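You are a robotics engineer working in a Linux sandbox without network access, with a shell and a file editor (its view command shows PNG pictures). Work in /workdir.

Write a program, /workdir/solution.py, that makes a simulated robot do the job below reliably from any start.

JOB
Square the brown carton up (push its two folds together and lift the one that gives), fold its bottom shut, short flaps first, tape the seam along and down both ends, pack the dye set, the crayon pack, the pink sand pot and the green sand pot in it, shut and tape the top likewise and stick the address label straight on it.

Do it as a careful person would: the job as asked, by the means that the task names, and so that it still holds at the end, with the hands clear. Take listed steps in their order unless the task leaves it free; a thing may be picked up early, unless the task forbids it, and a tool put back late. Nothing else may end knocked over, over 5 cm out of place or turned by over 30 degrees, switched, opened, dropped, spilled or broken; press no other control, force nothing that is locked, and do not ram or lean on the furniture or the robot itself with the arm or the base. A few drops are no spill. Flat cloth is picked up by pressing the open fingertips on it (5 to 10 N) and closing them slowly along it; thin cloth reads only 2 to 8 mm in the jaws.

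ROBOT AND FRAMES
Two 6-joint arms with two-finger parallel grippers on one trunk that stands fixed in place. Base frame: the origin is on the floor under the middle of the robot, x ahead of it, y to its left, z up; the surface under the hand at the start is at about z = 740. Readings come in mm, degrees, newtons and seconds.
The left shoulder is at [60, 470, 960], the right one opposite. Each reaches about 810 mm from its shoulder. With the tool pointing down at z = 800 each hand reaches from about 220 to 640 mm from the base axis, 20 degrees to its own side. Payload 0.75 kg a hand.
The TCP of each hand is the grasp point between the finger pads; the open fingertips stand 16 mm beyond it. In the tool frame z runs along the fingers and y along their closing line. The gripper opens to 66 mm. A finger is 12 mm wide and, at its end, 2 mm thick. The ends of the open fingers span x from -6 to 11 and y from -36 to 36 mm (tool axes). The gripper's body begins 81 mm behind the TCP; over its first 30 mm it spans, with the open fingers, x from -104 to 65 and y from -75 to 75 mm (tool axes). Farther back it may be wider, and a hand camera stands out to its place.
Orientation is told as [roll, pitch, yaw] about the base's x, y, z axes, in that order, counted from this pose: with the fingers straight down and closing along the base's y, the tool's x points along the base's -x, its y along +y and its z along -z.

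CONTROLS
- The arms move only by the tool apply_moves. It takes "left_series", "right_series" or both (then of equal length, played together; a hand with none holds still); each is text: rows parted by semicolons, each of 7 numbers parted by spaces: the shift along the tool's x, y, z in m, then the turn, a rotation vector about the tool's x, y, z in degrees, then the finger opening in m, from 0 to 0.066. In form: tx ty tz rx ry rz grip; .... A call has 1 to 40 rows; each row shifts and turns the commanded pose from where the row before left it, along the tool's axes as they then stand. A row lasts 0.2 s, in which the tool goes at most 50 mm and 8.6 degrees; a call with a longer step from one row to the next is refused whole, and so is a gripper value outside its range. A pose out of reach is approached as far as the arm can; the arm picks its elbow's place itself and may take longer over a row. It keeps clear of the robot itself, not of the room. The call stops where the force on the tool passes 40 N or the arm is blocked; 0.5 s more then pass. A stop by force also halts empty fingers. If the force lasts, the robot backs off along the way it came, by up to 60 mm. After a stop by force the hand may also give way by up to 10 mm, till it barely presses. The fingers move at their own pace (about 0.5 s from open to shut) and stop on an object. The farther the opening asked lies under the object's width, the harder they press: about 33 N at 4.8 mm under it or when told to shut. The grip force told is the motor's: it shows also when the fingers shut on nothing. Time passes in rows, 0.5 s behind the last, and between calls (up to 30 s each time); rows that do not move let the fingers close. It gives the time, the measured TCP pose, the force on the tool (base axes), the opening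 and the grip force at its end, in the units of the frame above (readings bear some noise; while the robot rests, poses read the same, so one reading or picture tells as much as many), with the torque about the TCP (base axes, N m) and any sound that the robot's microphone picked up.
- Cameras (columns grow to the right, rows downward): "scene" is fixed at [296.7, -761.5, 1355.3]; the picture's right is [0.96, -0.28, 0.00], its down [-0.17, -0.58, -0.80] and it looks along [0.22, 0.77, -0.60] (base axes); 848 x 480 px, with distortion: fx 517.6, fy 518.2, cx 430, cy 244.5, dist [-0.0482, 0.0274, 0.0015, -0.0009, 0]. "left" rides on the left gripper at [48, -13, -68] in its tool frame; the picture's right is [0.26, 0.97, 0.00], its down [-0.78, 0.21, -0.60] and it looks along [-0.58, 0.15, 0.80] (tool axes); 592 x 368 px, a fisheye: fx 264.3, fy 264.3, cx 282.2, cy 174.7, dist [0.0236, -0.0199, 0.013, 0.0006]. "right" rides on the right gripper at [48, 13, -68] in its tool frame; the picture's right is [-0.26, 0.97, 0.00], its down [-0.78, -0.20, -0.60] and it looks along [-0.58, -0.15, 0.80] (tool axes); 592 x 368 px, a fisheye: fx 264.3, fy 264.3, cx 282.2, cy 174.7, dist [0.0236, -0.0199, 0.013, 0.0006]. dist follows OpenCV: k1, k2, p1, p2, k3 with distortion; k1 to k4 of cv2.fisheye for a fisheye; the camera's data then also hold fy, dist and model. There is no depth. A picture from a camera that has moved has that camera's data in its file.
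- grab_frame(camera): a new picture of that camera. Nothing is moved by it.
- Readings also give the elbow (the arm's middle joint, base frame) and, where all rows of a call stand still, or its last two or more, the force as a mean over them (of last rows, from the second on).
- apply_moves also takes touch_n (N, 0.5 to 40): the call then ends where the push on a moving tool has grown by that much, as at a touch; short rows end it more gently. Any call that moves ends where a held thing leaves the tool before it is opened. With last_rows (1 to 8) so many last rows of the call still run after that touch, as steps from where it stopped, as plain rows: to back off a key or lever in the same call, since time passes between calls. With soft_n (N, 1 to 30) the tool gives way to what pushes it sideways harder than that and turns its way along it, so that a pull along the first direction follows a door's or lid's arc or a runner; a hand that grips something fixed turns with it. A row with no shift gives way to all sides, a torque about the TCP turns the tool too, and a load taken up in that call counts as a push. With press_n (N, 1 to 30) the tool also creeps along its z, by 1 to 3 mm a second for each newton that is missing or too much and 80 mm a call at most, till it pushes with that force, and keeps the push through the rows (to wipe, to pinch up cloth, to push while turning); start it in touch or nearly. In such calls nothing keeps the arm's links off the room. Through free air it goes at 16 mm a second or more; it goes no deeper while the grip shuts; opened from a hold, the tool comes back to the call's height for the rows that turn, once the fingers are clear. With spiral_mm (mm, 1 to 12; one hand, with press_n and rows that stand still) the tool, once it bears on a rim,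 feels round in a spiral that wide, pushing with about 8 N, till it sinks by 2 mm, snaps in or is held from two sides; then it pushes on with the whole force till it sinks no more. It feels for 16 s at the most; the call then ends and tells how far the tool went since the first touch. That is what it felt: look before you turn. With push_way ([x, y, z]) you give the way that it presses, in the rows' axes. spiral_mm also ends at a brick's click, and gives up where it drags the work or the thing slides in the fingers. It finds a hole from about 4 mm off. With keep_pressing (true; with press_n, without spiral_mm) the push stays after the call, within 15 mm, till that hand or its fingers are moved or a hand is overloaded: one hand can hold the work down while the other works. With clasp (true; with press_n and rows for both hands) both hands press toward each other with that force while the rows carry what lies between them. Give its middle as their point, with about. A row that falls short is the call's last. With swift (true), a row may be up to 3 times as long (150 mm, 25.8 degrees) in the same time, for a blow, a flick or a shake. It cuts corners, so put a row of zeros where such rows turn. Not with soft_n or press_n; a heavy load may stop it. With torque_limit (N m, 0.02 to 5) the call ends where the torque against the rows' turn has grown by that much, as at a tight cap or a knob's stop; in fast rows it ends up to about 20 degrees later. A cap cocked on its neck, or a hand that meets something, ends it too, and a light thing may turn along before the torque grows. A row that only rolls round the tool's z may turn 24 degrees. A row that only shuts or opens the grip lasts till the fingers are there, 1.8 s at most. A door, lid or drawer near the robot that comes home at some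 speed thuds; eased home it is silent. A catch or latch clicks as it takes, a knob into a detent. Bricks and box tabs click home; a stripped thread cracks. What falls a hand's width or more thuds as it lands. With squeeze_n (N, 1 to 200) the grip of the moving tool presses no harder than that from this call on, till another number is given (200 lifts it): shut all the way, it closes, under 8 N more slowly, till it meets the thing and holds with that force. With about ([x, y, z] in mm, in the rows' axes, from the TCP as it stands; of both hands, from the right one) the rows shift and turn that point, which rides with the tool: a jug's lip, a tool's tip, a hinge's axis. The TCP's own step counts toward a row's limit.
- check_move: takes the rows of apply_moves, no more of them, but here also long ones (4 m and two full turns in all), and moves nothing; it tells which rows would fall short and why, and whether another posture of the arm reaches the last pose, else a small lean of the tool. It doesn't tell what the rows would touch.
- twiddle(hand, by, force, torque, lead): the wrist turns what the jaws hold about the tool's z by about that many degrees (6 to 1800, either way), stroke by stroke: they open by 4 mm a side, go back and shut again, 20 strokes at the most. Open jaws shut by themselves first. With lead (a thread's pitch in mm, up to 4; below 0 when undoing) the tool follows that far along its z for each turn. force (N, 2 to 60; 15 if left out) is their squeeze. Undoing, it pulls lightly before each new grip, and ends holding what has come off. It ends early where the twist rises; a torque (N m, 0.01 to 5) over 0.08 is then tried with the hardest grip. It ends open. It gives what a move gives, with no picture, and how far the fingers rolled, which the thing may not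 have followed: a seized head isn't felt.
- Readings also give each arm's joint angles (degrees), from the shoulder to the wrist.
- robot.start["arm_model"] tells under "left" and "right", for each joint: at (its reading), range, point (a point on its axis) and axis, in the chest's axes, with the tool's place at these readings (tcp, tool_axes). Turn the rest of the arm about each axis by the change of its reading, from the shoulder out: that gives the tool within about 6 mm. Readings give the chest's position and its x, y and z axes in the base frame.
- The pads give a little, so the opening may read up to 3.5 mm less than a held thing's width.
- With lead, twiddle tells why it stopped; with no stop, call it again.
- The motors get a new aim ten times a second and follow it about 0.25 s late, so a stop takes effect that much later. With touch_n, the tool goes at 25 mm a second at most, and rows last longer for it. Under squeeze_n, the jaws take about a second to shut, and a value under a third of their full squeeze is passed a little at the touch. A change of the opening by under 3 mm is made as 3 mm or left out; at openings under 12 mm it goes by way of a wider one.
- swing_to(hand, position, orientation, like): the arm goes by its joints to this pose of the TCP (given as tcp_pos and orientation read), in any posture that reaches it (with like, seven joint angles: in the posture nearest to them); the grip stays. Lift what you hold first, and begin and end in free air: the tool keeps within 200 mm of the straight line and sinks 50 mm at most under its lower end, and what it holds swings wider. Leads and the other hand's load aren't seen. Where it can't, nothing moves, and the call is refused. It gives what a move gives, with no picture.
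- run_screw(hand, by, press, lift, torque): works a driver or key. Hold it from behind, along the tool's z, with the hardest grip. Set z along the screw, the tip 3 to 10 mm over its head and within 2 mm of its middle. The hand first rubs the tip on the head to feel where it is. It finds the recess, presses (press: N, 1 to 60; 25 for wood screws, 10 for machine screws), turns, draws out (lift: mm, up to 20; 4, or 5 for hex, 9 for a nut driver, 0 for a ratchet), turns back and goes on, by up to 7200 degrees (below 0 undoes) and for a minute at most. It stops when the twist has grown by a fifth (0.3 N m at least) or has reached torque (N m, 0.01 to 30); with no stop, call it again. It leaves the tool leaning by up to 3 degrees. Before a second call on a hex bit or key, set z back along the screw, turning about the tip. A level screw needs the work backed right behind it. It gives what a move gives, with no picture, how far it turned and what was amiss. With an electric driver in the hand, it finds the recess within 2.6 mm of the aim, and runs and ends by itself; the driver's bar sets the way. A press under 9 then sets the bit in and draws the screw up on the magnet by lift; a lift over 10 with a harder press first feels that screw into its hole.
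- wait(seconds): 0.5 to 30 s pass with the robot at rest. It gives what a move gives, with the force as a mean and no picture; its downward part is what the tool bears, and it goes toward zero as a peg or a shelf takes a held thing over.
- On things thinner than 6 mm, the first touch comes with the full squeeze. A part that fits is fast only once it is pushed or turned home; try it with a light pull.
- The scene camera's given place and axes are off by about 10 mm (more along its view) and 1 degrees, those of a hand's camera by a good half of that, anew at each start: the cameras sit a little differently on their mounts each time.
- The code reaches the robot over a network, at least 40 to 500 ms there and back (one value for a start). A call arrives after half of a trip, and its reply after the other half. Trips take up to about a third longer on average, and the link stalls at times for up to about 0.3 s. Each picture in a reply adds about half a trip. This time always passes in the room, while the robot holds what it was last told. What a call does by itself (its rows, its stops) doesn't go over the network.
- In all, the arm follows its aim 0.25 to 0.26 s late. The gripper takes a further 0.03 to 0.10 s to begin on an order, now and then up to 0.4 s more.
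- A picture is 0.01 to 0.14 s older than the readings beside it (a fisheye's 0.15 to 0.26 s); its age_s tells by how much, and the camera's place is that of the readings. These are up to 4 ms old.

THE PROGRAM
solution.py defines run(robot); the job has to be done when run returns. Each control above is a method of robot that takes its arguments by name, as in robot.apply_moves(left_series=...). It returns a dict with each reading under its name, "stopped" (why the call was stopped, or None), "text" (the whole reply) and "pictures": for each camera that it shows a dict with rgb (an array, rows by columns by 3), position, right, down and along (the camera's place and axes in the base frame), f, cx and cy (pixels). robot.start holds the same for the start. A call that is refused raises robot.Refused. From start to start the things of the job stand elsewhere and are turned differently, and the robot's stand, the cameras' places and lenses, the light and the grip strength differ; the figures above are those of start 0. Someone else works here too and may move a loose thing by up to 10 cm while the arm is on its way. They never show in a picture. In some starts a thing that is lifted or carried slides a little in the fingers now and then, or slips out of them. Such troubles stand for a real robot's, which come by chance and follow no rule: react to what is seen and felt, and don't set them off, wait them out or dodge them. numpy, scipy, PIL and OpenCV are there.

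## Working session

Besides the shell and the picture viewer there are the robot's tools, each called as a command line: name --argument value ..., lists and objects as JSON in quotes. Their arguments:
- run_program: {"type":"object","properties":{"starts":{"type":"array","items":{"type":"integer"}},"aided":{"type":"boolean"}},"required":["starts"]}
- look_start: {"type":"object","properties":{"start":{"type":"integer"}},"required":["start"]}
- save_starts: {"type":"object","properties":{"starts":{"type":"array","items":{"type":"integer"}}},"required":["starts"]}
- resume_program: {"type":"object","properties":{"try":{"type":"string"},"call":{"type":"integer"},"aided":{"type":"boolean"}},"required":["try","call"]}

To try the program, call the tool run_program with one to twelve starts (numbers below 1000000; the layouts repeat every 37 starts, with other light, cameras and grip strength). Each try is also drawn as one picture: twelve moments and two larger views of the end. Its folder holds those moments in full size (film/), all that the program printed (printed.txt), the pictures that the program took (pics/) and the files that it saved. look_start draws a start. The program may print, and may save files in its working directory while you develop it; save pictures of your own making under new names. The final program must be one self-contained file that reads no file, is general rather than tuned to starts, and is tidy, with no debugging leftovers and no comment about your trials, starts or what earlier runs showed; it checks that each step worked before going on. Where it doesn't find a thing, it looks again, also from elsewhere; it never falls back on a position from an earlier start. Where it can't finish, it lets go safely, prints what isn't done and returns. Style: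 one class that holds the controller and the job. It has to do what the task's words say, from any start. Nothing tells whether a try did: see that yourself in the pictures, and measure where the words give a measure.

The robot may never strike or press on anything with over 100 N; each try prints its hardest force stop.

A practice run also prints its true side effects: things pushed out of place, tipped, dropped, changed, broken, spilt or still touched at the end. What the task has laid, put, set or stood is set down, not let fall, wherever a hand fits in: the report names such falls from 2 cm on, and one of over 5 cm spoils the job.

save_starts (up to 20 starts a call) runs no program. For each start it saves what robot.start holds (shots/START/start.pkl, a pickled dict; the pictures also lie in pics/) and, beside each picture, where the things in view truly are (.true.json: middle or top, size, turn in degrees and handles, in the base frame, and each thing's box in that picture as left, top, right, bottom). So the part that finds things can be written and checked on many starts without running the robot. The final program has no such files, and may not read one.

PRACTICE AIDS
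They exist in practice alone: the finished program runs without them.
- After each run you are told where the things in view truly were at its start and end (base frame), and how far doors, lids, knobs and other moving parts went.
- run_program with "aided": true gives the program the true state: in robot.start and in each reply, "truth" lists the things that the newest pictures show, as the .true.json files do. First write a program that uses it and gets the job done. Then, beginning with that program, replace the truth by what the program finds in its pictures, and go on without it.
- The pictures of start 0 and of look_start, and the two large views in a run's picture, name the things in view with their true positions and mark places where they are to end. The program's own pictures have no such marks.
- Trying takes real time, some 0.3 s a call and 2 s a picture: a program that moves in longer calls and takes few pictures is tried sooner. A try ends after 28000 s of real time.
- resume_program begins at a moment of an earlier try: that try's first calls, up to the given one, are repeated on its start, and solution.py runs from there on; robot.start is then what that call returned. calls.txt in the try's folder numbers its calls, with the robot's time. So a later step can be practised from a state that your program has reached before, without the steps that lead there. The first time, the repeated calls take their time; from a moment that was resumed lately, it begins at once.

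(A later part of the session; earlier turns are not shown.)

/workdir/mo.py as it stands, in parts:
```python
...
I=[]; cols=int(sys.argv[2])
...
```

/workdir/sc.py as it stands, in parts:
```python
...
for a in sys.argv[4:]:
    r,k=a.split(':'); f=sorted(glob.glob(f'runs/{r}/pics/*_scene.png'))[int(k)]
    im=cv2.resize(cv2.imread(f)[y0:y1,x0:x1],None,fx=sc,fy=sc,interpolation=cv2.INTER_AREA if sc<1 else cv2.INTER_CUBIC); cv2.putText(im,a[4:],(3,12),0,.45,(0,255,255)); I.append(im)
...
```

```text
That didn't work: the fold doesn't give
That didn't work: the fold doesn't give
That didn't work: stopped in row 23 (right hand): the held thing left the tool; the commanded pose is now the measured one
The carton is packed, taped and labelled.

start 338: the program ran to its end; ended at 1221 s after 595 calls; force stops 0; side effects: none; picture: runs/102_start338/film.png
truly, at the start (base frame, mm): brown carton middle [480.0, -150.0, 742.0], turned -113.0 degrees; dye set middle [445.0, 104.0, 756.0], turned -112.0 degrees; brown carton inside top [441.0, -134.0, 818.0], turned -113.0 degrees; crayon pack middle [461.0, 228.0, 751.0], turned 71.0 degrees; sand pot middle [372.0, 226.0, 759.0], turned 120.0 degrees; sand pot middle [431.0, 346.0, 759.0], turned -105.0 degrees; address label middle [634.0, 144.0, 815.0], turned -117.0 degrees; brown carton front bottom flap middle [400.0, -116.0, 742.0], turned to 0.0 degrees (shut 90.0, open 0.0); brown carton left bottom flap middle [418.0, -86.0, 748.0], turned to 0.0 degrees (shut 90.0, open 0.0); brown carton back bottom flap middle [341.0, -254.0, 751.0], turned to 0.0 degrees (shut 90.0, open 0.0); brown carton left wall middle [494.0, -118.0, 748.0], turned to 2.0 degrees (shut 90.0, open 0.0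); brown carton back wall middle [420.0, -288.0, 751.0], turned to 178.0 degrees (shut 90.0, open 0.0); brown carton left top flap middle [569.0, -151.0, 748.0], turned to 0.0 degrees (shut 90.0, open 0.0); brown carton front top flap middle [559.0, -185.0, 742.0], turned to 0.0 degrees (shut 90.0, open 0.0); brown carton back top flap middle [500.0, -322.0, 751.0], turned to 0.0 degrees (shut 90.0, open 0.0)
truly, at the end (base frame, mm): brown carton middle [454.0, 11.0, 790.0], turned -79.0 degrees; address label middle [348.0, -24.0, 840.0], turned -168.0 degrees; brown carton right top flap middle [391.0, -79.0, 832.0], turned to 93.9 degrees (shut 90.0, open 0.0); brown carton right wall middle [400.0, -117.0, 790.0], turned to 87.4 degrees (shut 90.0, open 0.0); red tape gun middle [494.0, -497.0, 769.0], turned 11.0 degrees; brown carton left top flap middle [366.0, 66.0, 834.0], turned to 90.7 degrees (shut 90.0, open 0.0); brown carton left wall middle [358.0, 103.0, 790.0], turned to 87.4 degrees (shut 90.0, open 0.0); brown carton back top flap middle [342.0, -17.0, 838.0], turned to 90.4 degrees (shut 90.0, open 0.0); brown carton right bottom flap middle [391.0, -79.0, 745.0], turned to 89.7 degrees (shut 90.0, open 0.0); brown carton front top flap middle [416.0, 4.0, 838.0], turned to 90.3 degrees (shut 90.0, open 0.0); brown carton back wall middle [304.0, -24.0, 790.0], turned to 92.6 degrees (shut 90.0, open 0.0); label feeder middle [657.0, 132.0, 777.0], turned -117.0 degrees
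truly, parts that move: brown carton front bottom flap turns from 90 (shut) to 0 (open) degrees: 0 at the start, -1.5 to 90.4 on the way, 90 at the end; brown carton left bottom flap turns from 90 (shut) to 0 (open) degrees: 0 at the start, 0 to 153.1 on the way, 89.7 at the end; brown carton back bottom flap turns from 90 (shut) to 0 (open) degrees: 0 at the start, -8.7 to 90.4 on the way, 90 at the end; brown carton left wall turns from 90 (shut) to 0 (open) degrees: 2 at the start, 2 to 103.2 on the way, 87.4 at the end; brown carton back wall turns from 90 (shut) to 0 (open) degrees: 178 at the start, 76.8 to 178 on the way, 92.6 at the end; brown carton left top flap turns from 90 (shut) to 0 (open) degrees: 0 at the start, -1.4 to 147.4 on the way, 90.7 at the end; brown carton front top flap turns from 90 (shut) to 0 (open) degrees: 0 at the start, 0 to 90.3 on the way, 90.3 at the end; brown carton back top flap turns from 90 (shut) to 0 (open) degrees: 0 at the start, -2.7 to 90.4 on the way, 90.4 at the end
That didn't work: the crayon pack isn't in the fingers
The carton is packed, taped and labelled.

start 342: the program ran to its end; ended at 1321 s after 590 calls; force stops 0; side effects: none; picture: runs/102_start342/film.png
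truly, at the start (base frame, mm): brown carton middle [437.0, -64.0, 742.0], turned -93.0 degrees; dye set middle [321.0, 134.0, 756.0], turned 102.0 degrees; brown carton inside top [395.0, -62.0, 818.0], turned -93.0 degrees; crayon pack middle [460.0, 193.0, 751.0], turned 107.0 degrees; sand pot middle [335.0, 304.0, 759.0], turned -78.0 degrees; sand pot middle [422.0, 339.0, 759.0], turned -13.0 degrees; address label middle [611.0, 151.0, 815.0], turned -103.0 degrees; brown carton left bottom flap middle [356.0, -25.0, 748.0], turned to 0.0 degrees (shut 90.0, open 0.0); brown carton front bottom flap middle [351.0, -60.0, 742.0], turned to 0.0 degrees (shut 90.0, open 0.0); brown carton left wall middle [439.0, -29.0, 748.0], turned to 2.0 degrees (shut 90.0, open 0.0); brown carton back bottom flap middle [343.0, -210.0, 751.0], turned to 0.0 degrees (shut 90.0, open 0.0); brown carton left top flap middle [521.0, -33.0, 748.0], turned to 0.0 degrees (shut 90.0, open 0.0); brown carton front top flap middle [523.0, -69.0, 742.0], turned to 0.0 degrees (shut 90.0, open 0.0); brown carton back wall middle [429.0, -214.0, 751.0], turned to 178.0 degrees (shut 90.0, open 0.0); brown carton back top flap middle [515.0, -218.0, 751.0], turned to 0.0 degrees (shut 90.0, open 0.0); label feeder middle [637.0, 145.0, 777.0], turned -103.0 degrees
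truly, at the end (base frame, mm): brown carton middle [449.0, 12.0, 790.0], turned -79.0 degrees; address label middle [346.0, -17.0, 840.0], turned -168.0 degrees; red tape gun middle [438.0, -494.0, 769.0], turned 10.0 degrees; brown carton right wall middle [397.0, -116.0, 790.0], turned to 87.4 degrees (shut 90.0, open 0.0); brown carton right top flap middle [388.0, -79.0, 831.0], turned to 94.0 degrees (shut 90.0, open 0.0); brown carton left top flap middle [362.0, 66.0, 834.0], turned to 90.5 degrees (shut 90.0, open 0.0); brown carton left wall middle [352.0, 103.0, 790.0], turned to 87.4 degrees (shut 90.0, open 0.0); brown carton back top flap middle [337.0, -17.0, 838.0], turned to 90.4 degrees (shut 90.0, open 0.0); brown carton right bottom flap middle [388.0, -79.0, 745.0], turned to 89.7 degrees (shut 90.0, open 0.0); brown carton front top flap middle [412.0, 4.0, 838.0], turned to 90.3 degrees (shut 90.0, open 0.0); brown carton back wall middle [300.0, -25.0, 790.0], turned to 92.6 degrees (shut 90.0, open 0.0); label feeder middle [637.0, 145.0, 777.0], turned -103.0 degrees
truly, parts that move: brown carton left bottom flap turns from 90 (shut) to 0 (open) degrees: 0 at the start, 0 to 149.3 on the way, 89.7 at the end; brown carton front bottom flap turns from 90 (shut) to 0 (open) degrees: 0 at the start, -1.5 to 90.4 on the way, 90 at the end; brown carton left wall turns from 90 (shut) to 0 (open) degrees: 2 at the start, 2 to 103.6 on the way, 87.4 at the end; brown carton back bottom flap turns from 90 (shut) to 0 (open) degrees: 0 at the start, -13 to 90.4 on the way, 90 at the end; brown carton left top flap turns from 90 (shut) to 0 (open) degrees: 0 at the start, -1.5 to 147.5 on the way, 90.5 at the end; brown carton front top flap turns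 from 90 (shut) to 0 (open) degrees: 0 at the start, -0.4 to 90.4 on the way, 90.3 at the end; brown carton back wall turns from 90 (shut) to 0 (open) degrees: 178 at the start, 76.4 to 178 on the way, 92.6 at the end; brown carton back top flap turns from 90 (shut) to 0 (open) degrees: 0 at the start, -3.5 to 90.4 on the way, 90.4 at the end
That didn't work: stopped in row 2 (left hand): the held thing left the tool; the commanded pose is now the measured one
That didn't work: stopped in row 8 (right hand): the held thing left the tool; the commanded pose is now the measured one
The carton is packed, taped and labelled.

start 345: the program ran to its end; ended at 673 s after 360 calls; force stops 0; side effects: none; picture: runs/102_start345/film.png
truly, at the start (base frame, mm): brown carton middle [385.0, -191.0, 742.0], turned -84.0 degrees; dye set middle [240.0, 12.0, 756.0], turned -170.0 degrees; brown carton inside top [343.0, -195.0, 818.0], turned -84.0 degrees; crayon pack middle [598.0, -34.0, 751.0], turned 175.0 degrees; sand pot middle [388.0, 21.0, 759.0], turned -91.0 degrees; sand pot middle [307.0, 101.0, 759.0], turned 125.0 degrees; address label middle [548.0, 116.0, 815.0], turned -108.0 degrees; brown carton back wall middle [401.0, -340.0, 751.0], turned to 178.0 degrees (shut 90.0, open 0.0); brown carton left wall middle [381.0, -156.0, 748.0], turned to 2.0 degrees (shut 90.0, open 0.0); brown carton back bottom flap middle [315.0, -349.0, 751.0], turned to 0.0 degrees (shut 90.0, open 0.0); brown carton front bottom flap middle [299.0, -200.0, 742.0], turned to 0.0 degrees (shut 90.0, open 0.0); brown carton left bottom flap middle [299.0, -164.0, 748.0], turned to 0.0 degrees (shut 90.0, open 0.0); brown carton back top flap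 middle [487.0, -331.0, 751.0], turned to 0.0 degrees (shut 90.0, open 0.0); brown carton front top flap middle [471.0, -182.0, 742.0], turned to 0.0 degrees (shut 90.0, open 0.0); brown carton left top flap middle [463.0, -147.0, 748.0], turned to 0.0 degrees (shut 90.0, open 0.0); brown carton right wall middle [404.0, -375.0, 744.0], turned to 2.0 degrees (shut 90.0, open 0.0)
truly, at the end (base frame, mm): brown carton middle [385.0, -191.0, 742.0], turned -84.0 degrees; dye set middle [521.0, 332.0, 756.0], turned 163.0 degrees; brown carton inside top [343.0, -195.0, 818.0], turned -84.0 degrees; crayon pack middle [638.0, 273.0, 751.0], turned -19.0 degrees; sand pot middle [419.0, 232.0, 759.0], turned -64.0 degrees; address label middle [548.0, 116.0, 815.0], turned -108.0 degrees; brown carton back wall middle [401.0, -340.0, 751.0], turned to 178.0 degrees (shut 90.0, open 0.0); brown carton right wall middle [404.0, -375.0, 744.0], turned to 2.0 degrees (shut 90.0, open 0.0); brown carton back top flap middle [487.0, -331.0, 751.0], turned to 0.0 degrees (shut 90.0, open 0.0); brown carton back bottom flap middle [315.0, -349.0, 751.0], turned to 0.0 degrees (shut 90.0, open 0.0); brown carton right top flap middle [486.0, -366.0, 744.0], turned to -0.0 degrees (shut 90.0, open 0.0); brown carton right bottom flap middle [322.0, -383.0, 744.0], turned to -0.0 degrees (shut 90.0, open 0.0); brown carton front top flap middle [471.0, -182.0, 742.0], turned to 0.0 degrees (shut 90.0, open 0.0); brown carton front bottom flap middle [299.0, -200.0, 742.0], turned to 0.0 degrees (shut 90.0, open 0.0); brown carton left wall middle [381.0, -156.0, 748.0], turned to 2.0 degrees (shut 90.0, open 0.0); brown carton left top flap middle [463.0, -147.0, 748.0], turned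 to 0.0 degrees (shut 90.0, open 0.0)
truly, parts that move: brown carton back wall turns from 90 (shut) to 0 (open) degrees: 178 at the start, 178 to 178 on the way, 178 at the end; brown carton left wall turns from 90 (shut) to 0 (open) degrees: 2 at the start, 2 to 2 on the way, 2 at the end; brown carton back bottom flap turns from 90 (shut) to 0 (open) degrees: 0 at the start, 0 to 0 on the way, 0 at the end; brown carton front bottom flap turns from 90 (shut) to 0 (open) degrees: 0 at the start, 0 to 0 on the way, 0 at the end; brown carton left bottom flap turns from 90 (shut) to 0 (open) degrees: 0 at the start, 0 to 0 on the way, 0 at the end; brown carton back top flap turns from 90 (shut) to 0 (open) degrees: 0 at the start, 0 to 0 on the way, 0 at the end; brown carton front top flap turns from 90 (shut) to 0 (open) degrees: 0 at the start, 0 to 0 on the way, 0 at the end; brown carton left top flap turns from 90 (shut) to 0 (open) degrees: 0 at the start, 0 to 0 on the way, 0 at the end
That didn't work: the fingers don't get round the dye set
That didn't work: the crayon pack sits badly in the fingers
That didn't work: the crayon pack sits badly in the fingers
That didn't work: the crayon pack sits badly in the fingers
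That didn't work: the crayon pack sits badly in the fingers
That didn't work: the crayon pack sits badly in the fingers
That didn't work: the crayon pack sits badly in the fingers
That didn't work: the crayon pack sits badly in the fingers
That didn't work: the crayon pack sits badly in the fingers
That didn't work: the fingers don't get round the crayon pack
That didn't work: the crayon pack sits badly in the fingers
That didn't work: the goods don't get out of the way
Not done: making room, squaring the carton up, folding the bottom, taping the bottom, packing, folding the top, taping the top, putting the tape gun back, sticking the label on

start 356: the program ran to its end; ended at 1446 s after 686 calls; force stops 0; side effects: none; picture: runs/102_start356/film.png
truly, at the start (base frame, mm): brown carton middle [410.0, -125.0, 742.0], turned -90.0 degrees; dye set middle [263.0, 164.0, 756.0], turned -83.0 degrees; brown carton inside top [368.0, -125.0, 818.0], turned -90.0 degrees; crayon pack middle [460.0, 22.0, 751.0], turned 1.0 degrees; sand pot middle [429.0, 146.0, 759.0], turned 115.0 degrees; sand pot middle [383.0, 276.0, 759.0], turned 55.0 degrees; address label middle [555.0, 140.0, 815.0], turned -90.0 degrees; label feeder middle [581.0, 140.0, 777.0], turned -90.0 degrees; brown carton left bottom flap middle [328.0, -90.0, 748.0], turned to 0.0 degrees (shut 90.0, open 0.0); brown carton front bottom flap middle [324.0, -125.0, 742.0], turned to 0.0 degrees (shut 90.0, open 0.0); brown carton left wall middle [410.0, -90.0, 748.0], turned to 2.0 degrees (shut 90.0, open 0.0); brown carton back bottom flap middle [324.0, -275.0, 751.0], turned to 0.0 degrees (shut 90.0, open 0.0); brown carton back wall middle [410.0, -275.0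, 751.0], turned to 178.0 degrees (shut 90.0, open 0.0); brown carton left top flap middle [492.0, -90.0, 748.0], turned to 0.0 degrees (shut 90.0, open 0.0); brown carton front top flap middle [496.0, -125.0, 742.0], turned to 0.0 degrees (shut 90.0, open 0.0); brown carton right bottom flap middle [328.0, -310.0, 744.0], turned to -0.0 degrees (shut 90.0, open 0.0)
truly, at the end (base frame, mm): brown carton middle [453.0, -29.0, 790.0], turned -79.0 degrees; address label middle [354.0, -54.0, 840.0], turned -168.0 degrees; brown carton right top flap middle [391.0, -120.0, 832.0], turned to 93.4 degrees (shut 90.0, open 0.0); brown carton right wall middle [400.0, -157.0, 790.0], turned to 87.5 degrees (shut 90.0, open 0.0); brown carton back top flap middle [341.0, -58.0, 838.0], turned to 90.4 degrees (shut 90.0, open 0.0); red tape gun middle [444.0, -543.0, 769.0], turned 10.0 degrees; brown carton right bottom flap middle [391.0, -120.0, 745.0], turned to 89.7 degrees (shut 90.0, open 0.0); brown carton front top flap middle [415.0, -36.0, 838.0], turned to 90.3 degrees (shut 90.0, open 0.0); brown carton left wall middle [356.0, 63.0, 790.0], turned to 87.5 degrees (shut 90.0, open 0.0); label feeder middle [581.0, 140.0, 777.0], turned -90.0 degrees; brown carton back wall middle [303.0, -65.0, 790.0], turned to 92.5 degrees (shut 90.0, open 0.0); brown carton left top flap middle [365.0, 26.0, 834.0], turned to 90.6 degrees (shut 90.0, open 0.0)
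truly, parts that move: brown carton left bottom flap turns from 90 (shut) to 0 (open) degrees: 0 at the start, 0 to 154.2 on the way, 89.7 at the end; brown carton front bottom flap turns from 90 (shut) to 0 (open) degrees: 0 at the start, -1.4 to 90.4 on the way, 90 at the end; brown carton left wall turns from 90 (shut) to 0 (open) degrees: 2 at the start, 2 to 102.4 on the way, 87.5 at the end; brown carton back bottom flap turns from 90 (shut) to 0 (open) degrees: 0 at the start, -8.8 to 90.4 on the way, 90 at the end; brown carton back wall turns from 90 (shut) to 0 (open) degrees: 178 at the start, 77.6 to 178 on the way, 92.5 at the end; brown carton left top flap turns from 90 (shut) to 0 (open) degrees: 0 at the start, -1.5 to 147.5 on the way, 90.6 at the end; brown carton front top flap turns from 90 (shut) to 0 (open) degrees: 0 at the start, -0.2 to 90.4 on the way, 90.3 at the end; brown carton right bottom flap turns from 90 (shut) to 0 (open) degrees: -0 at the start, -0 to 155 on the way, 89.7 at the end
That didn't work: the fingers don't get round the crayon pack
That didn't work: stopped in row 27 (right hand): the held thing left the tool; the commanded pose is now the measured one
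That didn't work: stopped in row 7 (left hand): the held thing left the tool; the commanded pose is now the measured one
That didn't work: the label isn't on its feeder
The carton is packed, taped and labelled.

start 361: the program ran to its end; ended at 1258 s after 580 calls; force stops 0; side effects: none; picture: runs/102_start361/film.png
truly, at the start (base frame, mm): dye set middle [329.0, 36.0, 756.0], turned -13.0 degrees; brown carton inside top [341.0, -141.0, 818.0], turned -85.0 degrees; crayon pack middle [456.0, 165.0, 751.0], turned -113.0 degrees; sand pot middle [303.0, 244.0, 759.0], turned 17.0 degrees; sand pot middle [496.0, 42.0, 759.0], turned -30.0 degrees; address label middle [596.0, 58.0, 815.0], turned -98.0 degrees; brown carton left bottom flap middle [298.0, -109.0, 748.0], turned to 0.0 degrees (shut 90.0, open 0.0); brown carton front bottom flap middle [297.0, -145.0, 742.0], turned to 0.0 degrees (shut 90.0, open 0.0); brown carton left wall middle [381.0, -103.0, 748.0], turned to 2.0 degrees (shut 90.0, open 0.0); brown carton back bottom flap middle [309.0, -294.0, 751.0], turned to 0.0 degrees (shut 90.0, open 0.0); brown carton back wall middle [396.0, -287.0, 751.0], turned to 178.0 degrees (shut 90.0, open 0.0); brown carton left top flap middle [463.0, -96.0, 748.0], turned to 0.0 degrees (shut 90.0, open 0.0); brown carton front top flap middle [469.0, -131.0, 742.0], turned to 0.0 degrees (shut 90.0, open 0.0); brown carton right bottom flap middle [316.0, -329.0, 744.0], turned to -0.0 degrees (shut 90.0, open 0.0); brown carton right wall middle [398.0, -322.0, 744.0], turned to 2.0 degrees (shut 90.0, open 0.0); brown carton back top flap middle [482.0, -280.0, 751.0], turned to 0.0 degrees (shut 90.0, open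 0.0)
truly, at the end (base frame, mm): brown carton middle [454.0, 0.0, 790.0], turned -81.0 degrees; address label middle [346.0, -22.0, 840.0], turned -170.0 degrees; brown carton right top flap middle [389.0, -88.0, 832.0], turned to 93.6 degrees (shut 90.0, open 0.0); brown carton right wall middle [396.0, -125.0, 790.0], turned to 87.5 degrees (shut 90.0, open 0.0); brown carton left wall middle [361.0, 96.0, 790.0], turned to 87.5 degrees (shut 90.0, open 0.0); red tape gun middle [439.0, -549.0, 769.0], turned 10.0 degrees; brown carton left top flap middle [369.0, 58.0, 834.0], turned to 90.2 degrees (shut 90.0, open 0.0); brown carton back top flap middle [341.0, -24.0, 838.0], turned to 90.3 degrees (shut 90.0, open 0.0); brown carton right bottom flap middle [389.0, -88.0, 745.0], turned to 89.7 degrees (shut 90.0, open 0.0); brown carton front top flap middle [416.0, -6.0, 838.0], turned to 90.3 degrees (shut 90.0, open 0.0); brown carton back wall middle [303.0, -30.0, 790.0], turned to 92.5 degrees (shut 90.0, open 0.0); label feeder middle [622.0, 54.0, 777.0], turned -98.0 degrees; leaflet middle [803.0, -305.0, 873.0], turned -91.0 degrees
truly, parts that move: brown carton left bottom flap turns from 90 (shut) to 0 (open) degrees: 0 at the start, 0 to 151.9 on the way, 89.7 at the end; brown carton front bottom flap turns from 90 (shut) to 0 (open) degrees: 0 at the start, -1.5 to 90.4 on the way, 90 at the end; brown carton left wall turns from 90 (shut) to 0 (open) degrees: 2 at the start, 2 to 103.8 on the way, 87.5 at the end; brown carton back bottom flap turns from 90 (shut) to 0 (open) degrees: 0 at the start, -10.9 to 90.4 on the way, 90 at the end; brown carton back wall turns from 90 (shut) to 0 (open) degrees: 178 at the start, 76.2 to 178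 on the way, 92.5 at the end; brown carton left top flap turns from 90 (shut) to 0 (open) degrees: 0 at the start, -1.2 to 147.5 on the way, 90.2 at the end; brown carton front top flap turns from 90 (shut) to 0 (open) degrees: 0 at the start, 0 to 90.4 on the way, 90.3 at the end; brown carton right bottom flap turns from 90 (shut) to 0 (open) degrees: -0 at the start, -0 to 154.8 on the way, 89.7 at the end
The carton is packed, taped and labelled.

start 363: the program ran to its end; ended at 1279 s after 580 calls; force stops 0; side effects: none; picture: runs/102_start363/film.png
truly, at the start (base frame, mm): dye set middle [444.0, -40.0, 756.0], turned -82.0 degrees; brown carton inside top [425.0, -237.0, 818.0], turned -85.0 degrees; crayon pack middle [434.0, 71.0, 751.0], turned 177.0 degrees; sand pot middle [529.0, 16.0, 759.0], turned 175.0 degrees; sand pot middle [408.0, 233.0, 759.0], turned 179.0 degrees; address label middle [616.0, 40.0, 815.0], turned -91.0 degrees; brown carton back bottom flap middle [395.0, -390.0, 751.0], turned to 0.0 degrees (shut 90.0, open 0.0); brown carton front bottom flap middle [381.0, -241.0, 742.0], turned to 0.0 degrees (shut 90.0, open 0.0); brown carton left bottom flap middle [381.0, -206.0, 748.0], turned to 0.0 degrees (shut 90.0, open 0.0); folded batik t-shirt middle [442.0, 805.0, 771.0], turned -89.0 degrees; brown carton back wall middle [481.0, -382.0, 751.0], turned to 178.0 degrees (shut 90.0, open 0.0); brown carton left wall middle [463.0, -198.0, 748.0], turned to 2.0 degrees (shut 90.0, open 0.0); folded batik t-shirt middle [445.0, 810.0, 750.0], turned -91.0 degrees; brown carton back top flap middle [567.0, -374.0, 751.0], turned to 0.0 degrees (shut 90.0, open 0.0); brown carton front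 top flap middle [553.0, -225.0, 742.0], turned to 0.0 degrees (shut 90.0, open 0.0); brown carton left top flap middle [546.0, -190.0, 748.0], turned to 0.0 degrees (shut 90.0, open 0.0)
truly, at the end (base frame, mm): brown carton middle [456.0, 4.0, 790.0], turned -81.0 degrees; address label middle [342.0, -20.0, 840.0], turned -172.0 degrees; brown carton right wall middle [397.0, -121.0, 790.0], turned to 87.4 degrees (shut 90.0, open 0.0); brown carton right top flap middle [390.0, -84.0, 832.0], turned to 93.8 degrees (shut 90.0, open 0.0); brown carton left wall middle [363.0, 100.0, 790.0], turned to 87.4 degrees (shut 90.0, open 0.0); brown carton left top flap middle [371.0, 62.0, 834.0], turned to 90.7 degrees (shut 90.0, open 0.0); brown carton back top flap middle [343.0, -20.0, 838.0], turned to 90.4 degrees (shut 90.0, open 0.0); brown carton right bottom flap middle [390.0, -84.0, 745.0], turned to 89.7 degrees (shut 90.0, open 0.0); brown carton front top flap middle [418.0, -2.0, 838.0], turned to 90.3 degrees (shut 90.0, open 0.0); brown carton back wall middle [305.0, -25.0, 790.0], turned to 92.6 degrees (shut 90.0, open 0.0); red tape gun middle [494.0, -647.0, 769.0], turned 9.0 degrees; label feeder middle [642.0, 40.0, 777.0], turned -91.0 degrees
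truly, parts that move: brown carton back bottom flap turns from 90 (shut) to 0 (open) degrees: 0 at the start, -9.3 to 90.4 on the way, 90 at the end; brown carton front bottom flap turns from 90 (shut) to 0 (open) degrees: 0 at the start, -1.3 to 90.4 on the way, 90 at the end; brown carton left bottom flap turns from 90 (shut) to 0 (open) degrees: 0 at the start, 0 to 153.9 on the way, 89.7 at the end; brown carton back wall turns from 90 (shut) to 0 (open) degrees: 178 at the start, 76.6 to 178 on the way, 92.6 at the end; brown carton left wall turns from 90 (shut) to 0 (open) degrees: 2 at the start, 2 to 103.4 on the way, 87.4 at the end; brown carton back top flap turns from 90 (shut) to 0 (open) degrees: 0 at the start, -2.5 to 90.4 on the way, 90.4 at the end; brown carton front top flap turns from 90 (shut) to 0 (open) degrees: 0 at the start, 0 to 90.4 on the way, 90.3 at the end; brown carton left top flap turns from 90 (shut) to 0 (open) degrees: 0 at the start, -1.2 to 147.4 on the way, 90.7 at the end
The carton is packed, taped and labelled.
```

```bash
cd /workdir; cmp job.py solution.py && echo same; cat mm.py endm.py mo.py; ls runs/102_start345/pics | grep png | sed 's/_left.png/L/;s/_right.png/R/;s/_scene.png/S/' | tr '\n' ' '; echo; ls runs/102_start333/pics | grep png | sed 's/_left.png/L/;s/_right.png/R/;s/_scene.png/S/' | tr '\n' ' '
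```

```text
same
import sys,cv2,numpy as np
run,out,cols=sys.argv[1],sys.argv[2],int(sys.argv[3]); I=[]
for a in sys.argv[4:]:
    s,n=a.split(':'); h={'L':'left','R':'right'}[n[-1]]
    im=cv2.imread(f'runs/{run}_start{s}/pics/{n[:-1]}_{h}.png')[0:290,120:460].copy(); cv2.putText(im,a,(4,16),0,.55,(0,255,255),2); I.append(im)
I+=[I[0]*0]*(-len(I)%cols)
cv2.imwrite(out,np.vstack([np.hstack(I[i:i+cols]) for i in range(0,len(I),cols)]))
import sys,glob,cv2,numpy as np
run,out=sys.argv[1],sys.argv[2]; starts=sys.argv[3:]
rows=[]
for s in starts:
    d=f'runs/{run}_start{s}/pics/'; ims=[]
    for h in('left','right'):
        f=sorted(glob.glob(d+f'*_{h}.png'))[-1]; im=cv2.imread(f)[0:290,120:460].copy(); cv2.putText(im,f'{s} {h}',(4,16),0,.55,(0,255,255),2); ims.append(im)
    rows.append(np.hstack(ims))
rows+=[rows[0]*0]*(len(rows)%2)
cv2.imwrite(out,np.vstack([np.hstack(rows[i:i+2]) for i in range(0,len(rows),2)]))
import cv2,numpy as np,sys
I=[]; cols=int(sys.argv[2])
for n in sys.argv[3:]:
    im=cv2.resize(cv2.imread(f'runs/{sys.argv[1]}/pics/{n[:-1]}_{dict(L="left",R="right")[n[-1]]}.png'),(356,221)); cv2.putText(im,n,(4,16),0,.55,(0,255,255),2); I.append(im)
I+=[I[0]*0]*(-len(I)%cols); cv2.imwrite('v/a.png',np.vstack([np.hstack(I[i:i+cols]) for i in range(0,len(I),cols)]))
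000L 000R 000S 006L 007R 009L 010R 013L 014R 017L 018R 020L 021R 024L 025R 027L 029R 032L 033R 041L 049L 052L 056L 060L 064L 069L 081L 085L 097L 102L 113R 117R 128R 131R 134R 138R 141R 146R 156R 159R 163R 166R 169R 174R 184R 187R 190R 194R 197R 201R 211R 215R 218R 221R 224R 229R 239R 242R 245R 248R 251R 256R 265R 269R 272R 275R 278R 283R 292R 295R 299R 302R 305R 309R 319R 322R 325R 328R 332R 338R 341R 344R 347R 351R 355R 364R 368R 371R 374R 377R 381R 391L 395L 
000L 000R 000S 006L 007R 010L 011R 013L 015R 018L 019R 022L 023R 025L 027R 030L 031R 034L 035R 042L 047L 060L 065L 077L 088L 091L 095L 098L 103L 108L 118L 122L 125L 129L 132L 143L 146L 149L 153L 157L 162L 172L 175L 178L 182L 185L 190L 200L 203L 206L 209L 213L 217L 227L 230L 233L 236L 240L 244L 254L 257L 260L 263L 267L 271L 281L 284L 287L 290L 294L 298L 307L 311L 314L 317L 320L 324L 334L 337L 340L 344L 347L 351L 361L 364L 367L 370L 373L 377L 387L 388R 396L 397R 406L 407R 425L 426R 437L 438R 501L 502R 510L 511R 519R 536R 539R 542R 545R 548L 549R 558R 566L 593L 594R 603L 604R 611R 618L 651L 652R 666L 667R 670L 674L 683L 687L 697L 701L 710L 714L 729L 730R 777L 778R 784R 792L 820L 821R 831L 832R 838R 845L 874R 877L 878R 881L 909L 910R 
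```

View /workdir/runs/102_start345/film.png

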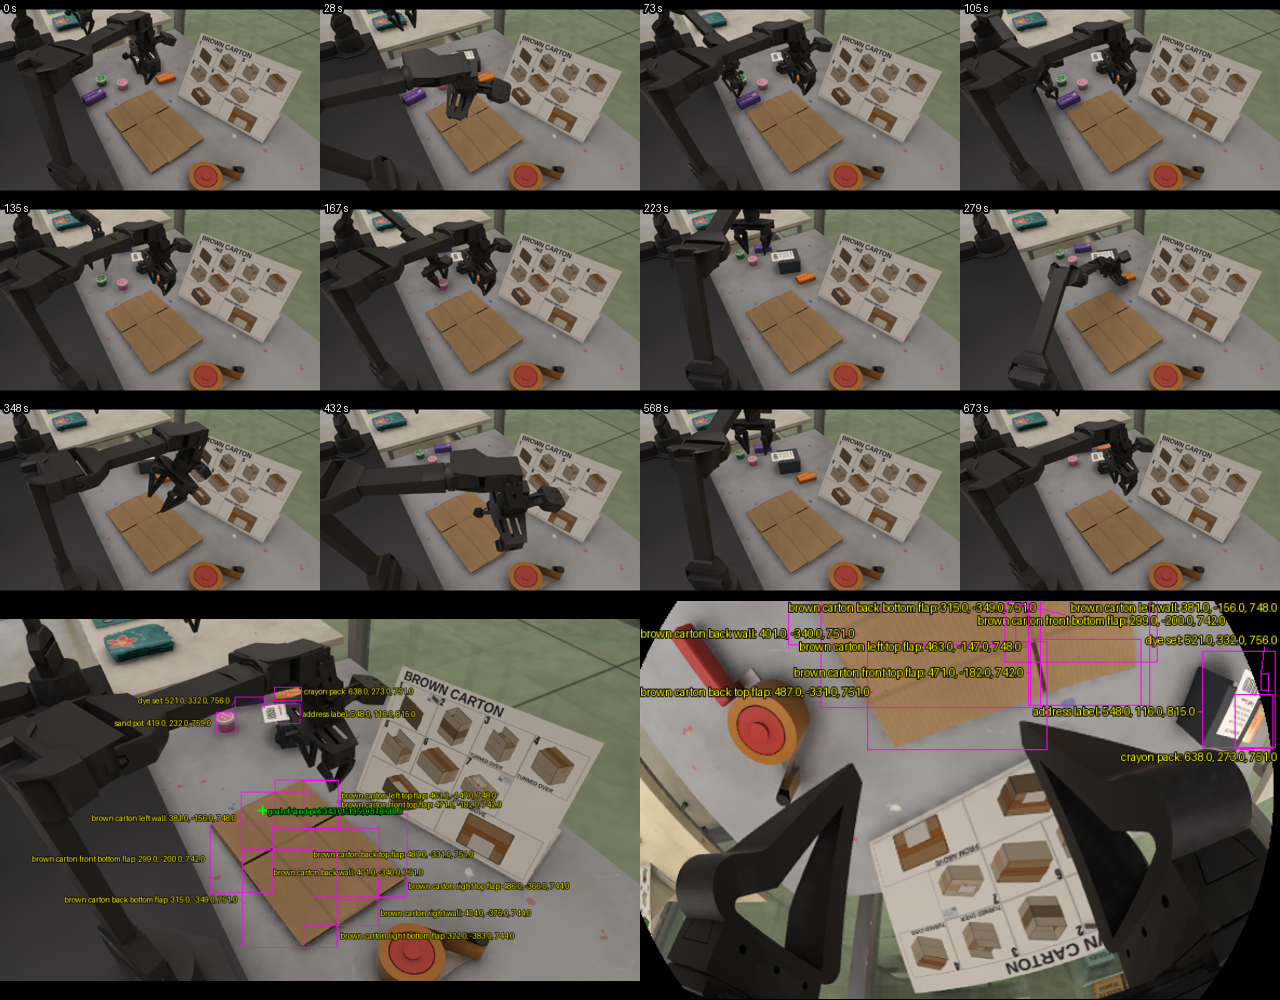

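```bash
cd /workdir && python3 mo.py 102_start345 4 113R 117R 141R 146R 169R 174R 355R 381R 391L 395L 052L 056L && cp v/a.png v/b.png && python3 mo.py 102_start333 4 088L 098L 103L 108L 132L 157L 162L 190L 217L 351L 373L 377L
```

```text
(no output)
```

View /workdir/v/b.png

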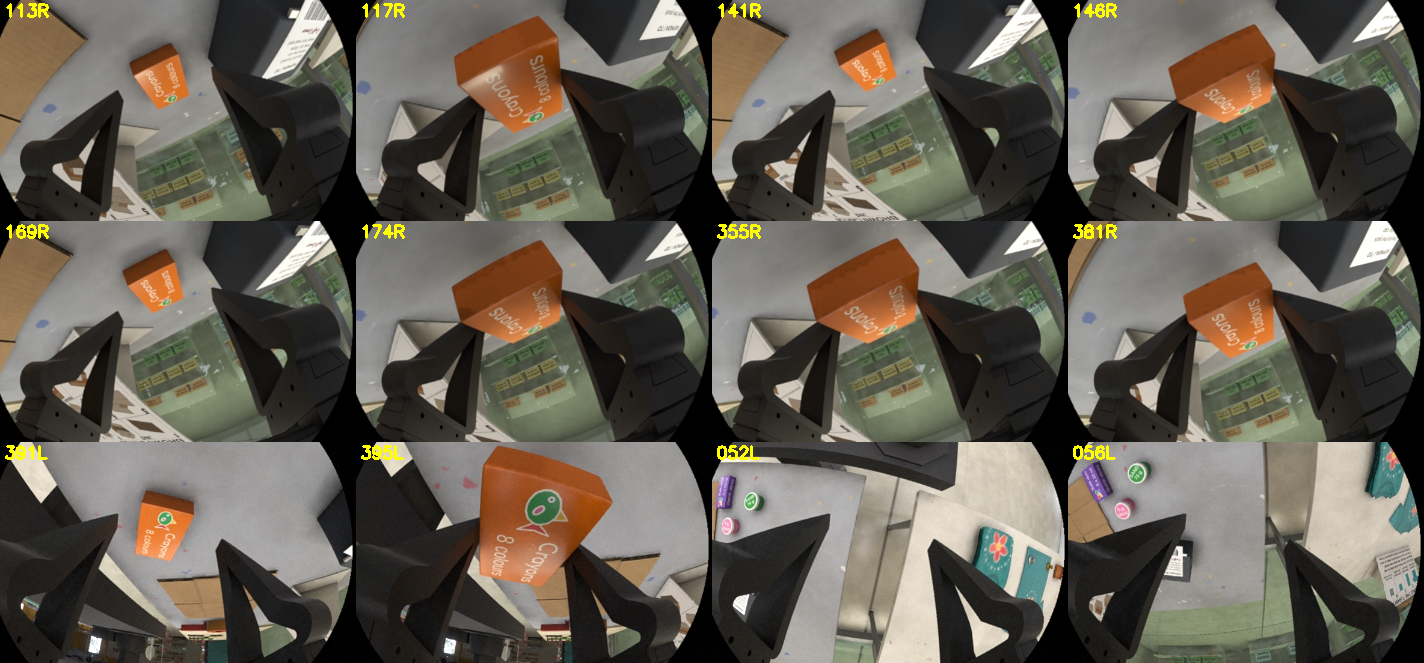

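View /workdir/v/a.png

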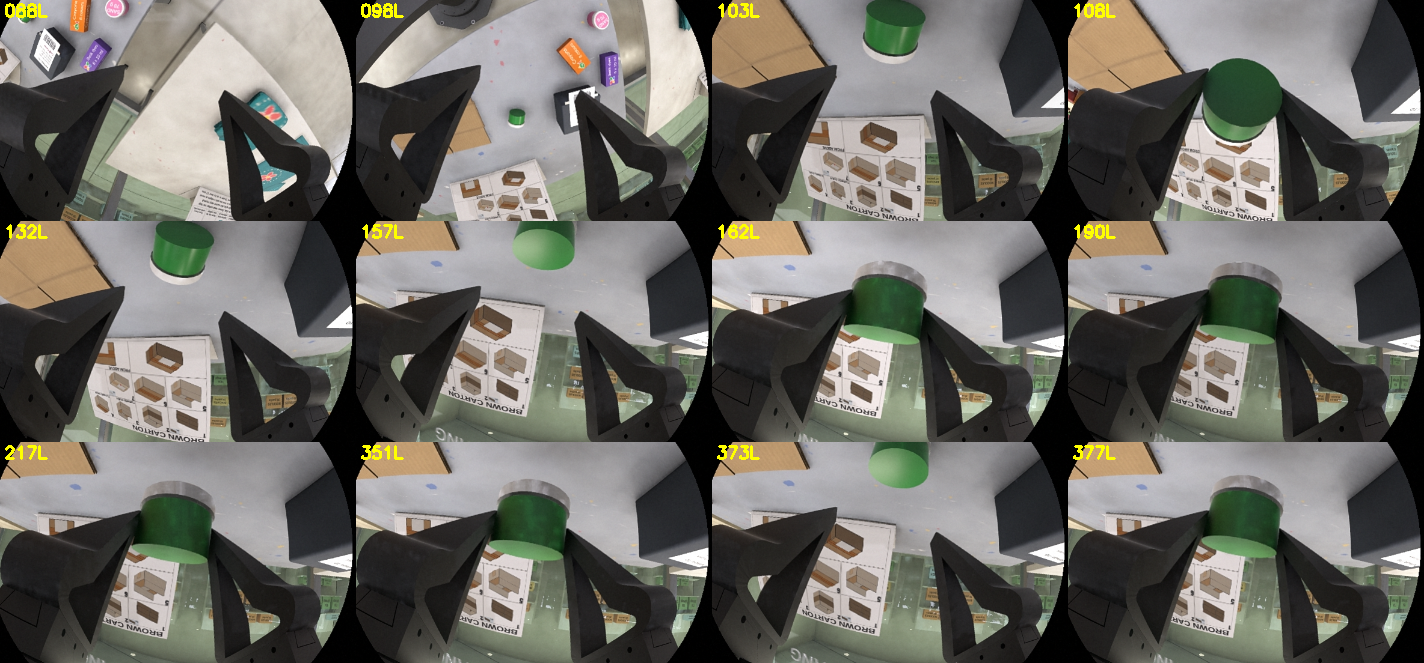

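save_starts --starts '[333,345,356,335]'

```text
shots/333: start.pkl, pics/000_scene.true.json, pics/000_right.true.json, pics/000_left.true.json
shots/345: start.pkl, pics/000_scene.true.json, pics/000_right.true.json, pics/000_left.true.json
shots/356: start.pkl, pics/000_scene.true.json, pics/000_right.true.json, pics/000_left.true.json
shots/335: start.pkl, pics/000_scene.true.json, pics/000_right.true.json, pics/000_left.true.json
```

```bash
cd /workdir && python3 endm.py 102 v/e1.png 328 331 332 333 334 335 && python3 endm.py 102 v/e2.png 338 342 356 361 363; ls runs/102_start356/pics | grep png | sed 's/_left.png/L/;s/_right.png/R/;s/_scene.png/S/' | tail -42 | tr '\n' ' '
```

```text
430L 439L 448L 452L 455L 458L 462L 463R 466L 470L 480L 484L 493L 497L 513L 514R 562L 563R 570L 571R 578L 579R 586R 593L 627L 628R 638L 639R 645R 652L 680R 683L 684R 692L 696L 705L 706R 709L 710R 713L 741L 742R 
```

View /workdir/v/e1.png

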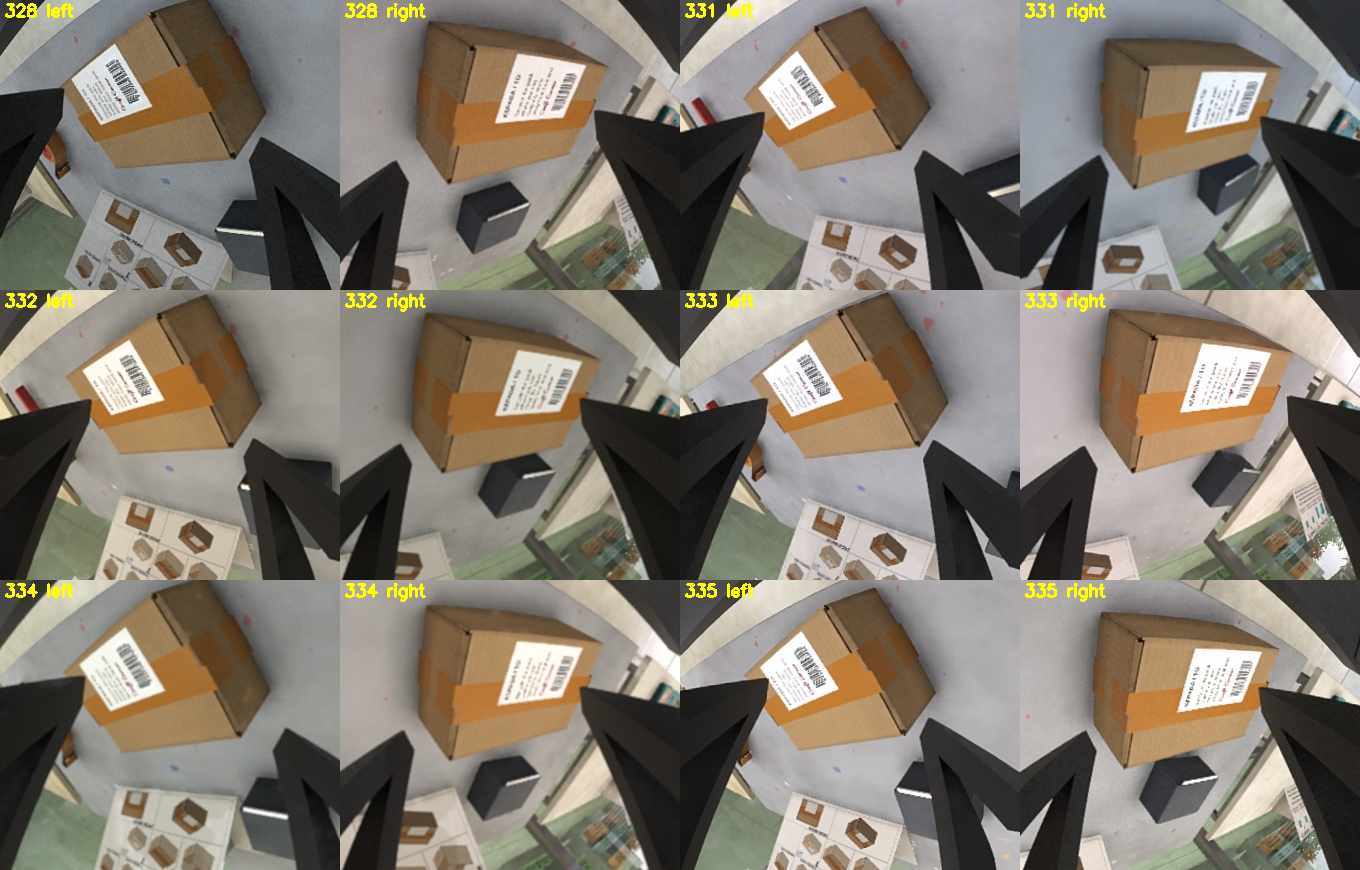

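View /workdir/v/e2.png

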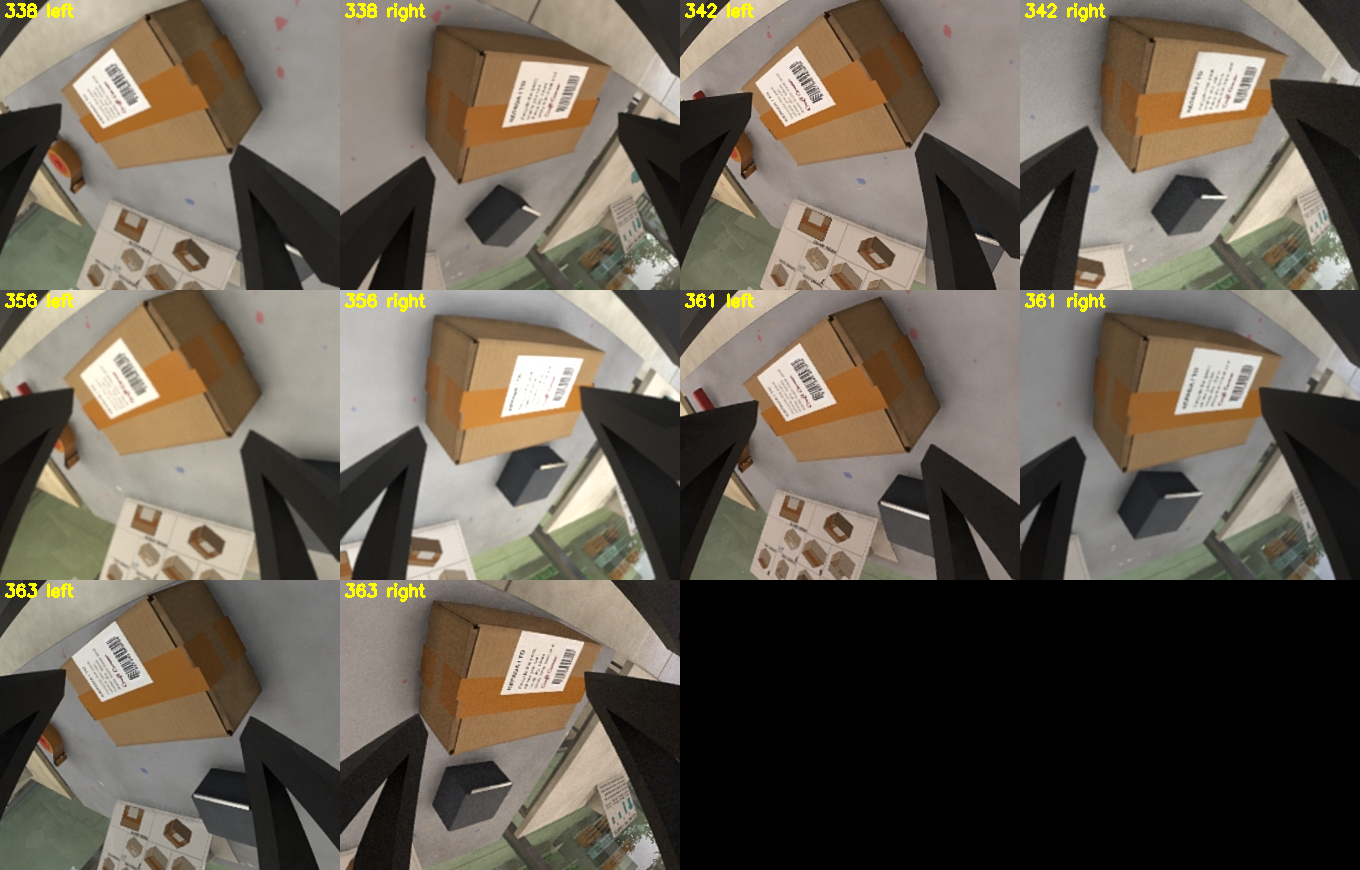

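```bash
cd /workdir && cat > inside.py <<'EOF'
"""the last pictures that show the goods in the open carton"""
import sys,glob,cv2,numpy as np
run=sys.argv[1]; I=[]
for s in sys.argv[2:]:
    F=sorted(glob.glob(f'runs/{run}_start{s}/pics/*.png'),key=lambda f:int(f.split('/')[-1].split('_')[0])); H=''.join(f.split('_')[-1][0] for f in F)
    k=H.rindex('llllr')+3 if 'llllr' in H[:-14] and 0 else H[:-14].rindex('lllr')+2
    im=cv2.imread(F[k])[0:260,150:450].copy(); cv2.putText(im,s+':'+F[k].split('/')[-1][:3],(4,16),0,.55,(0,255,255),2); I.append(im)
I+=[I[0]*0]*(-len(I)%4); cv2.imwrite('v/p.png',np.vstack([np.hstack(I[i:i+4]) for i in range(0,len(I),4)]))
EOF
python3 inside.py 102 328 331 332 333 334 335 338 342 356 361 363; python3 mo.py 102_start356 4 683L 692L 696L 713L
```

```text
(no output)
```

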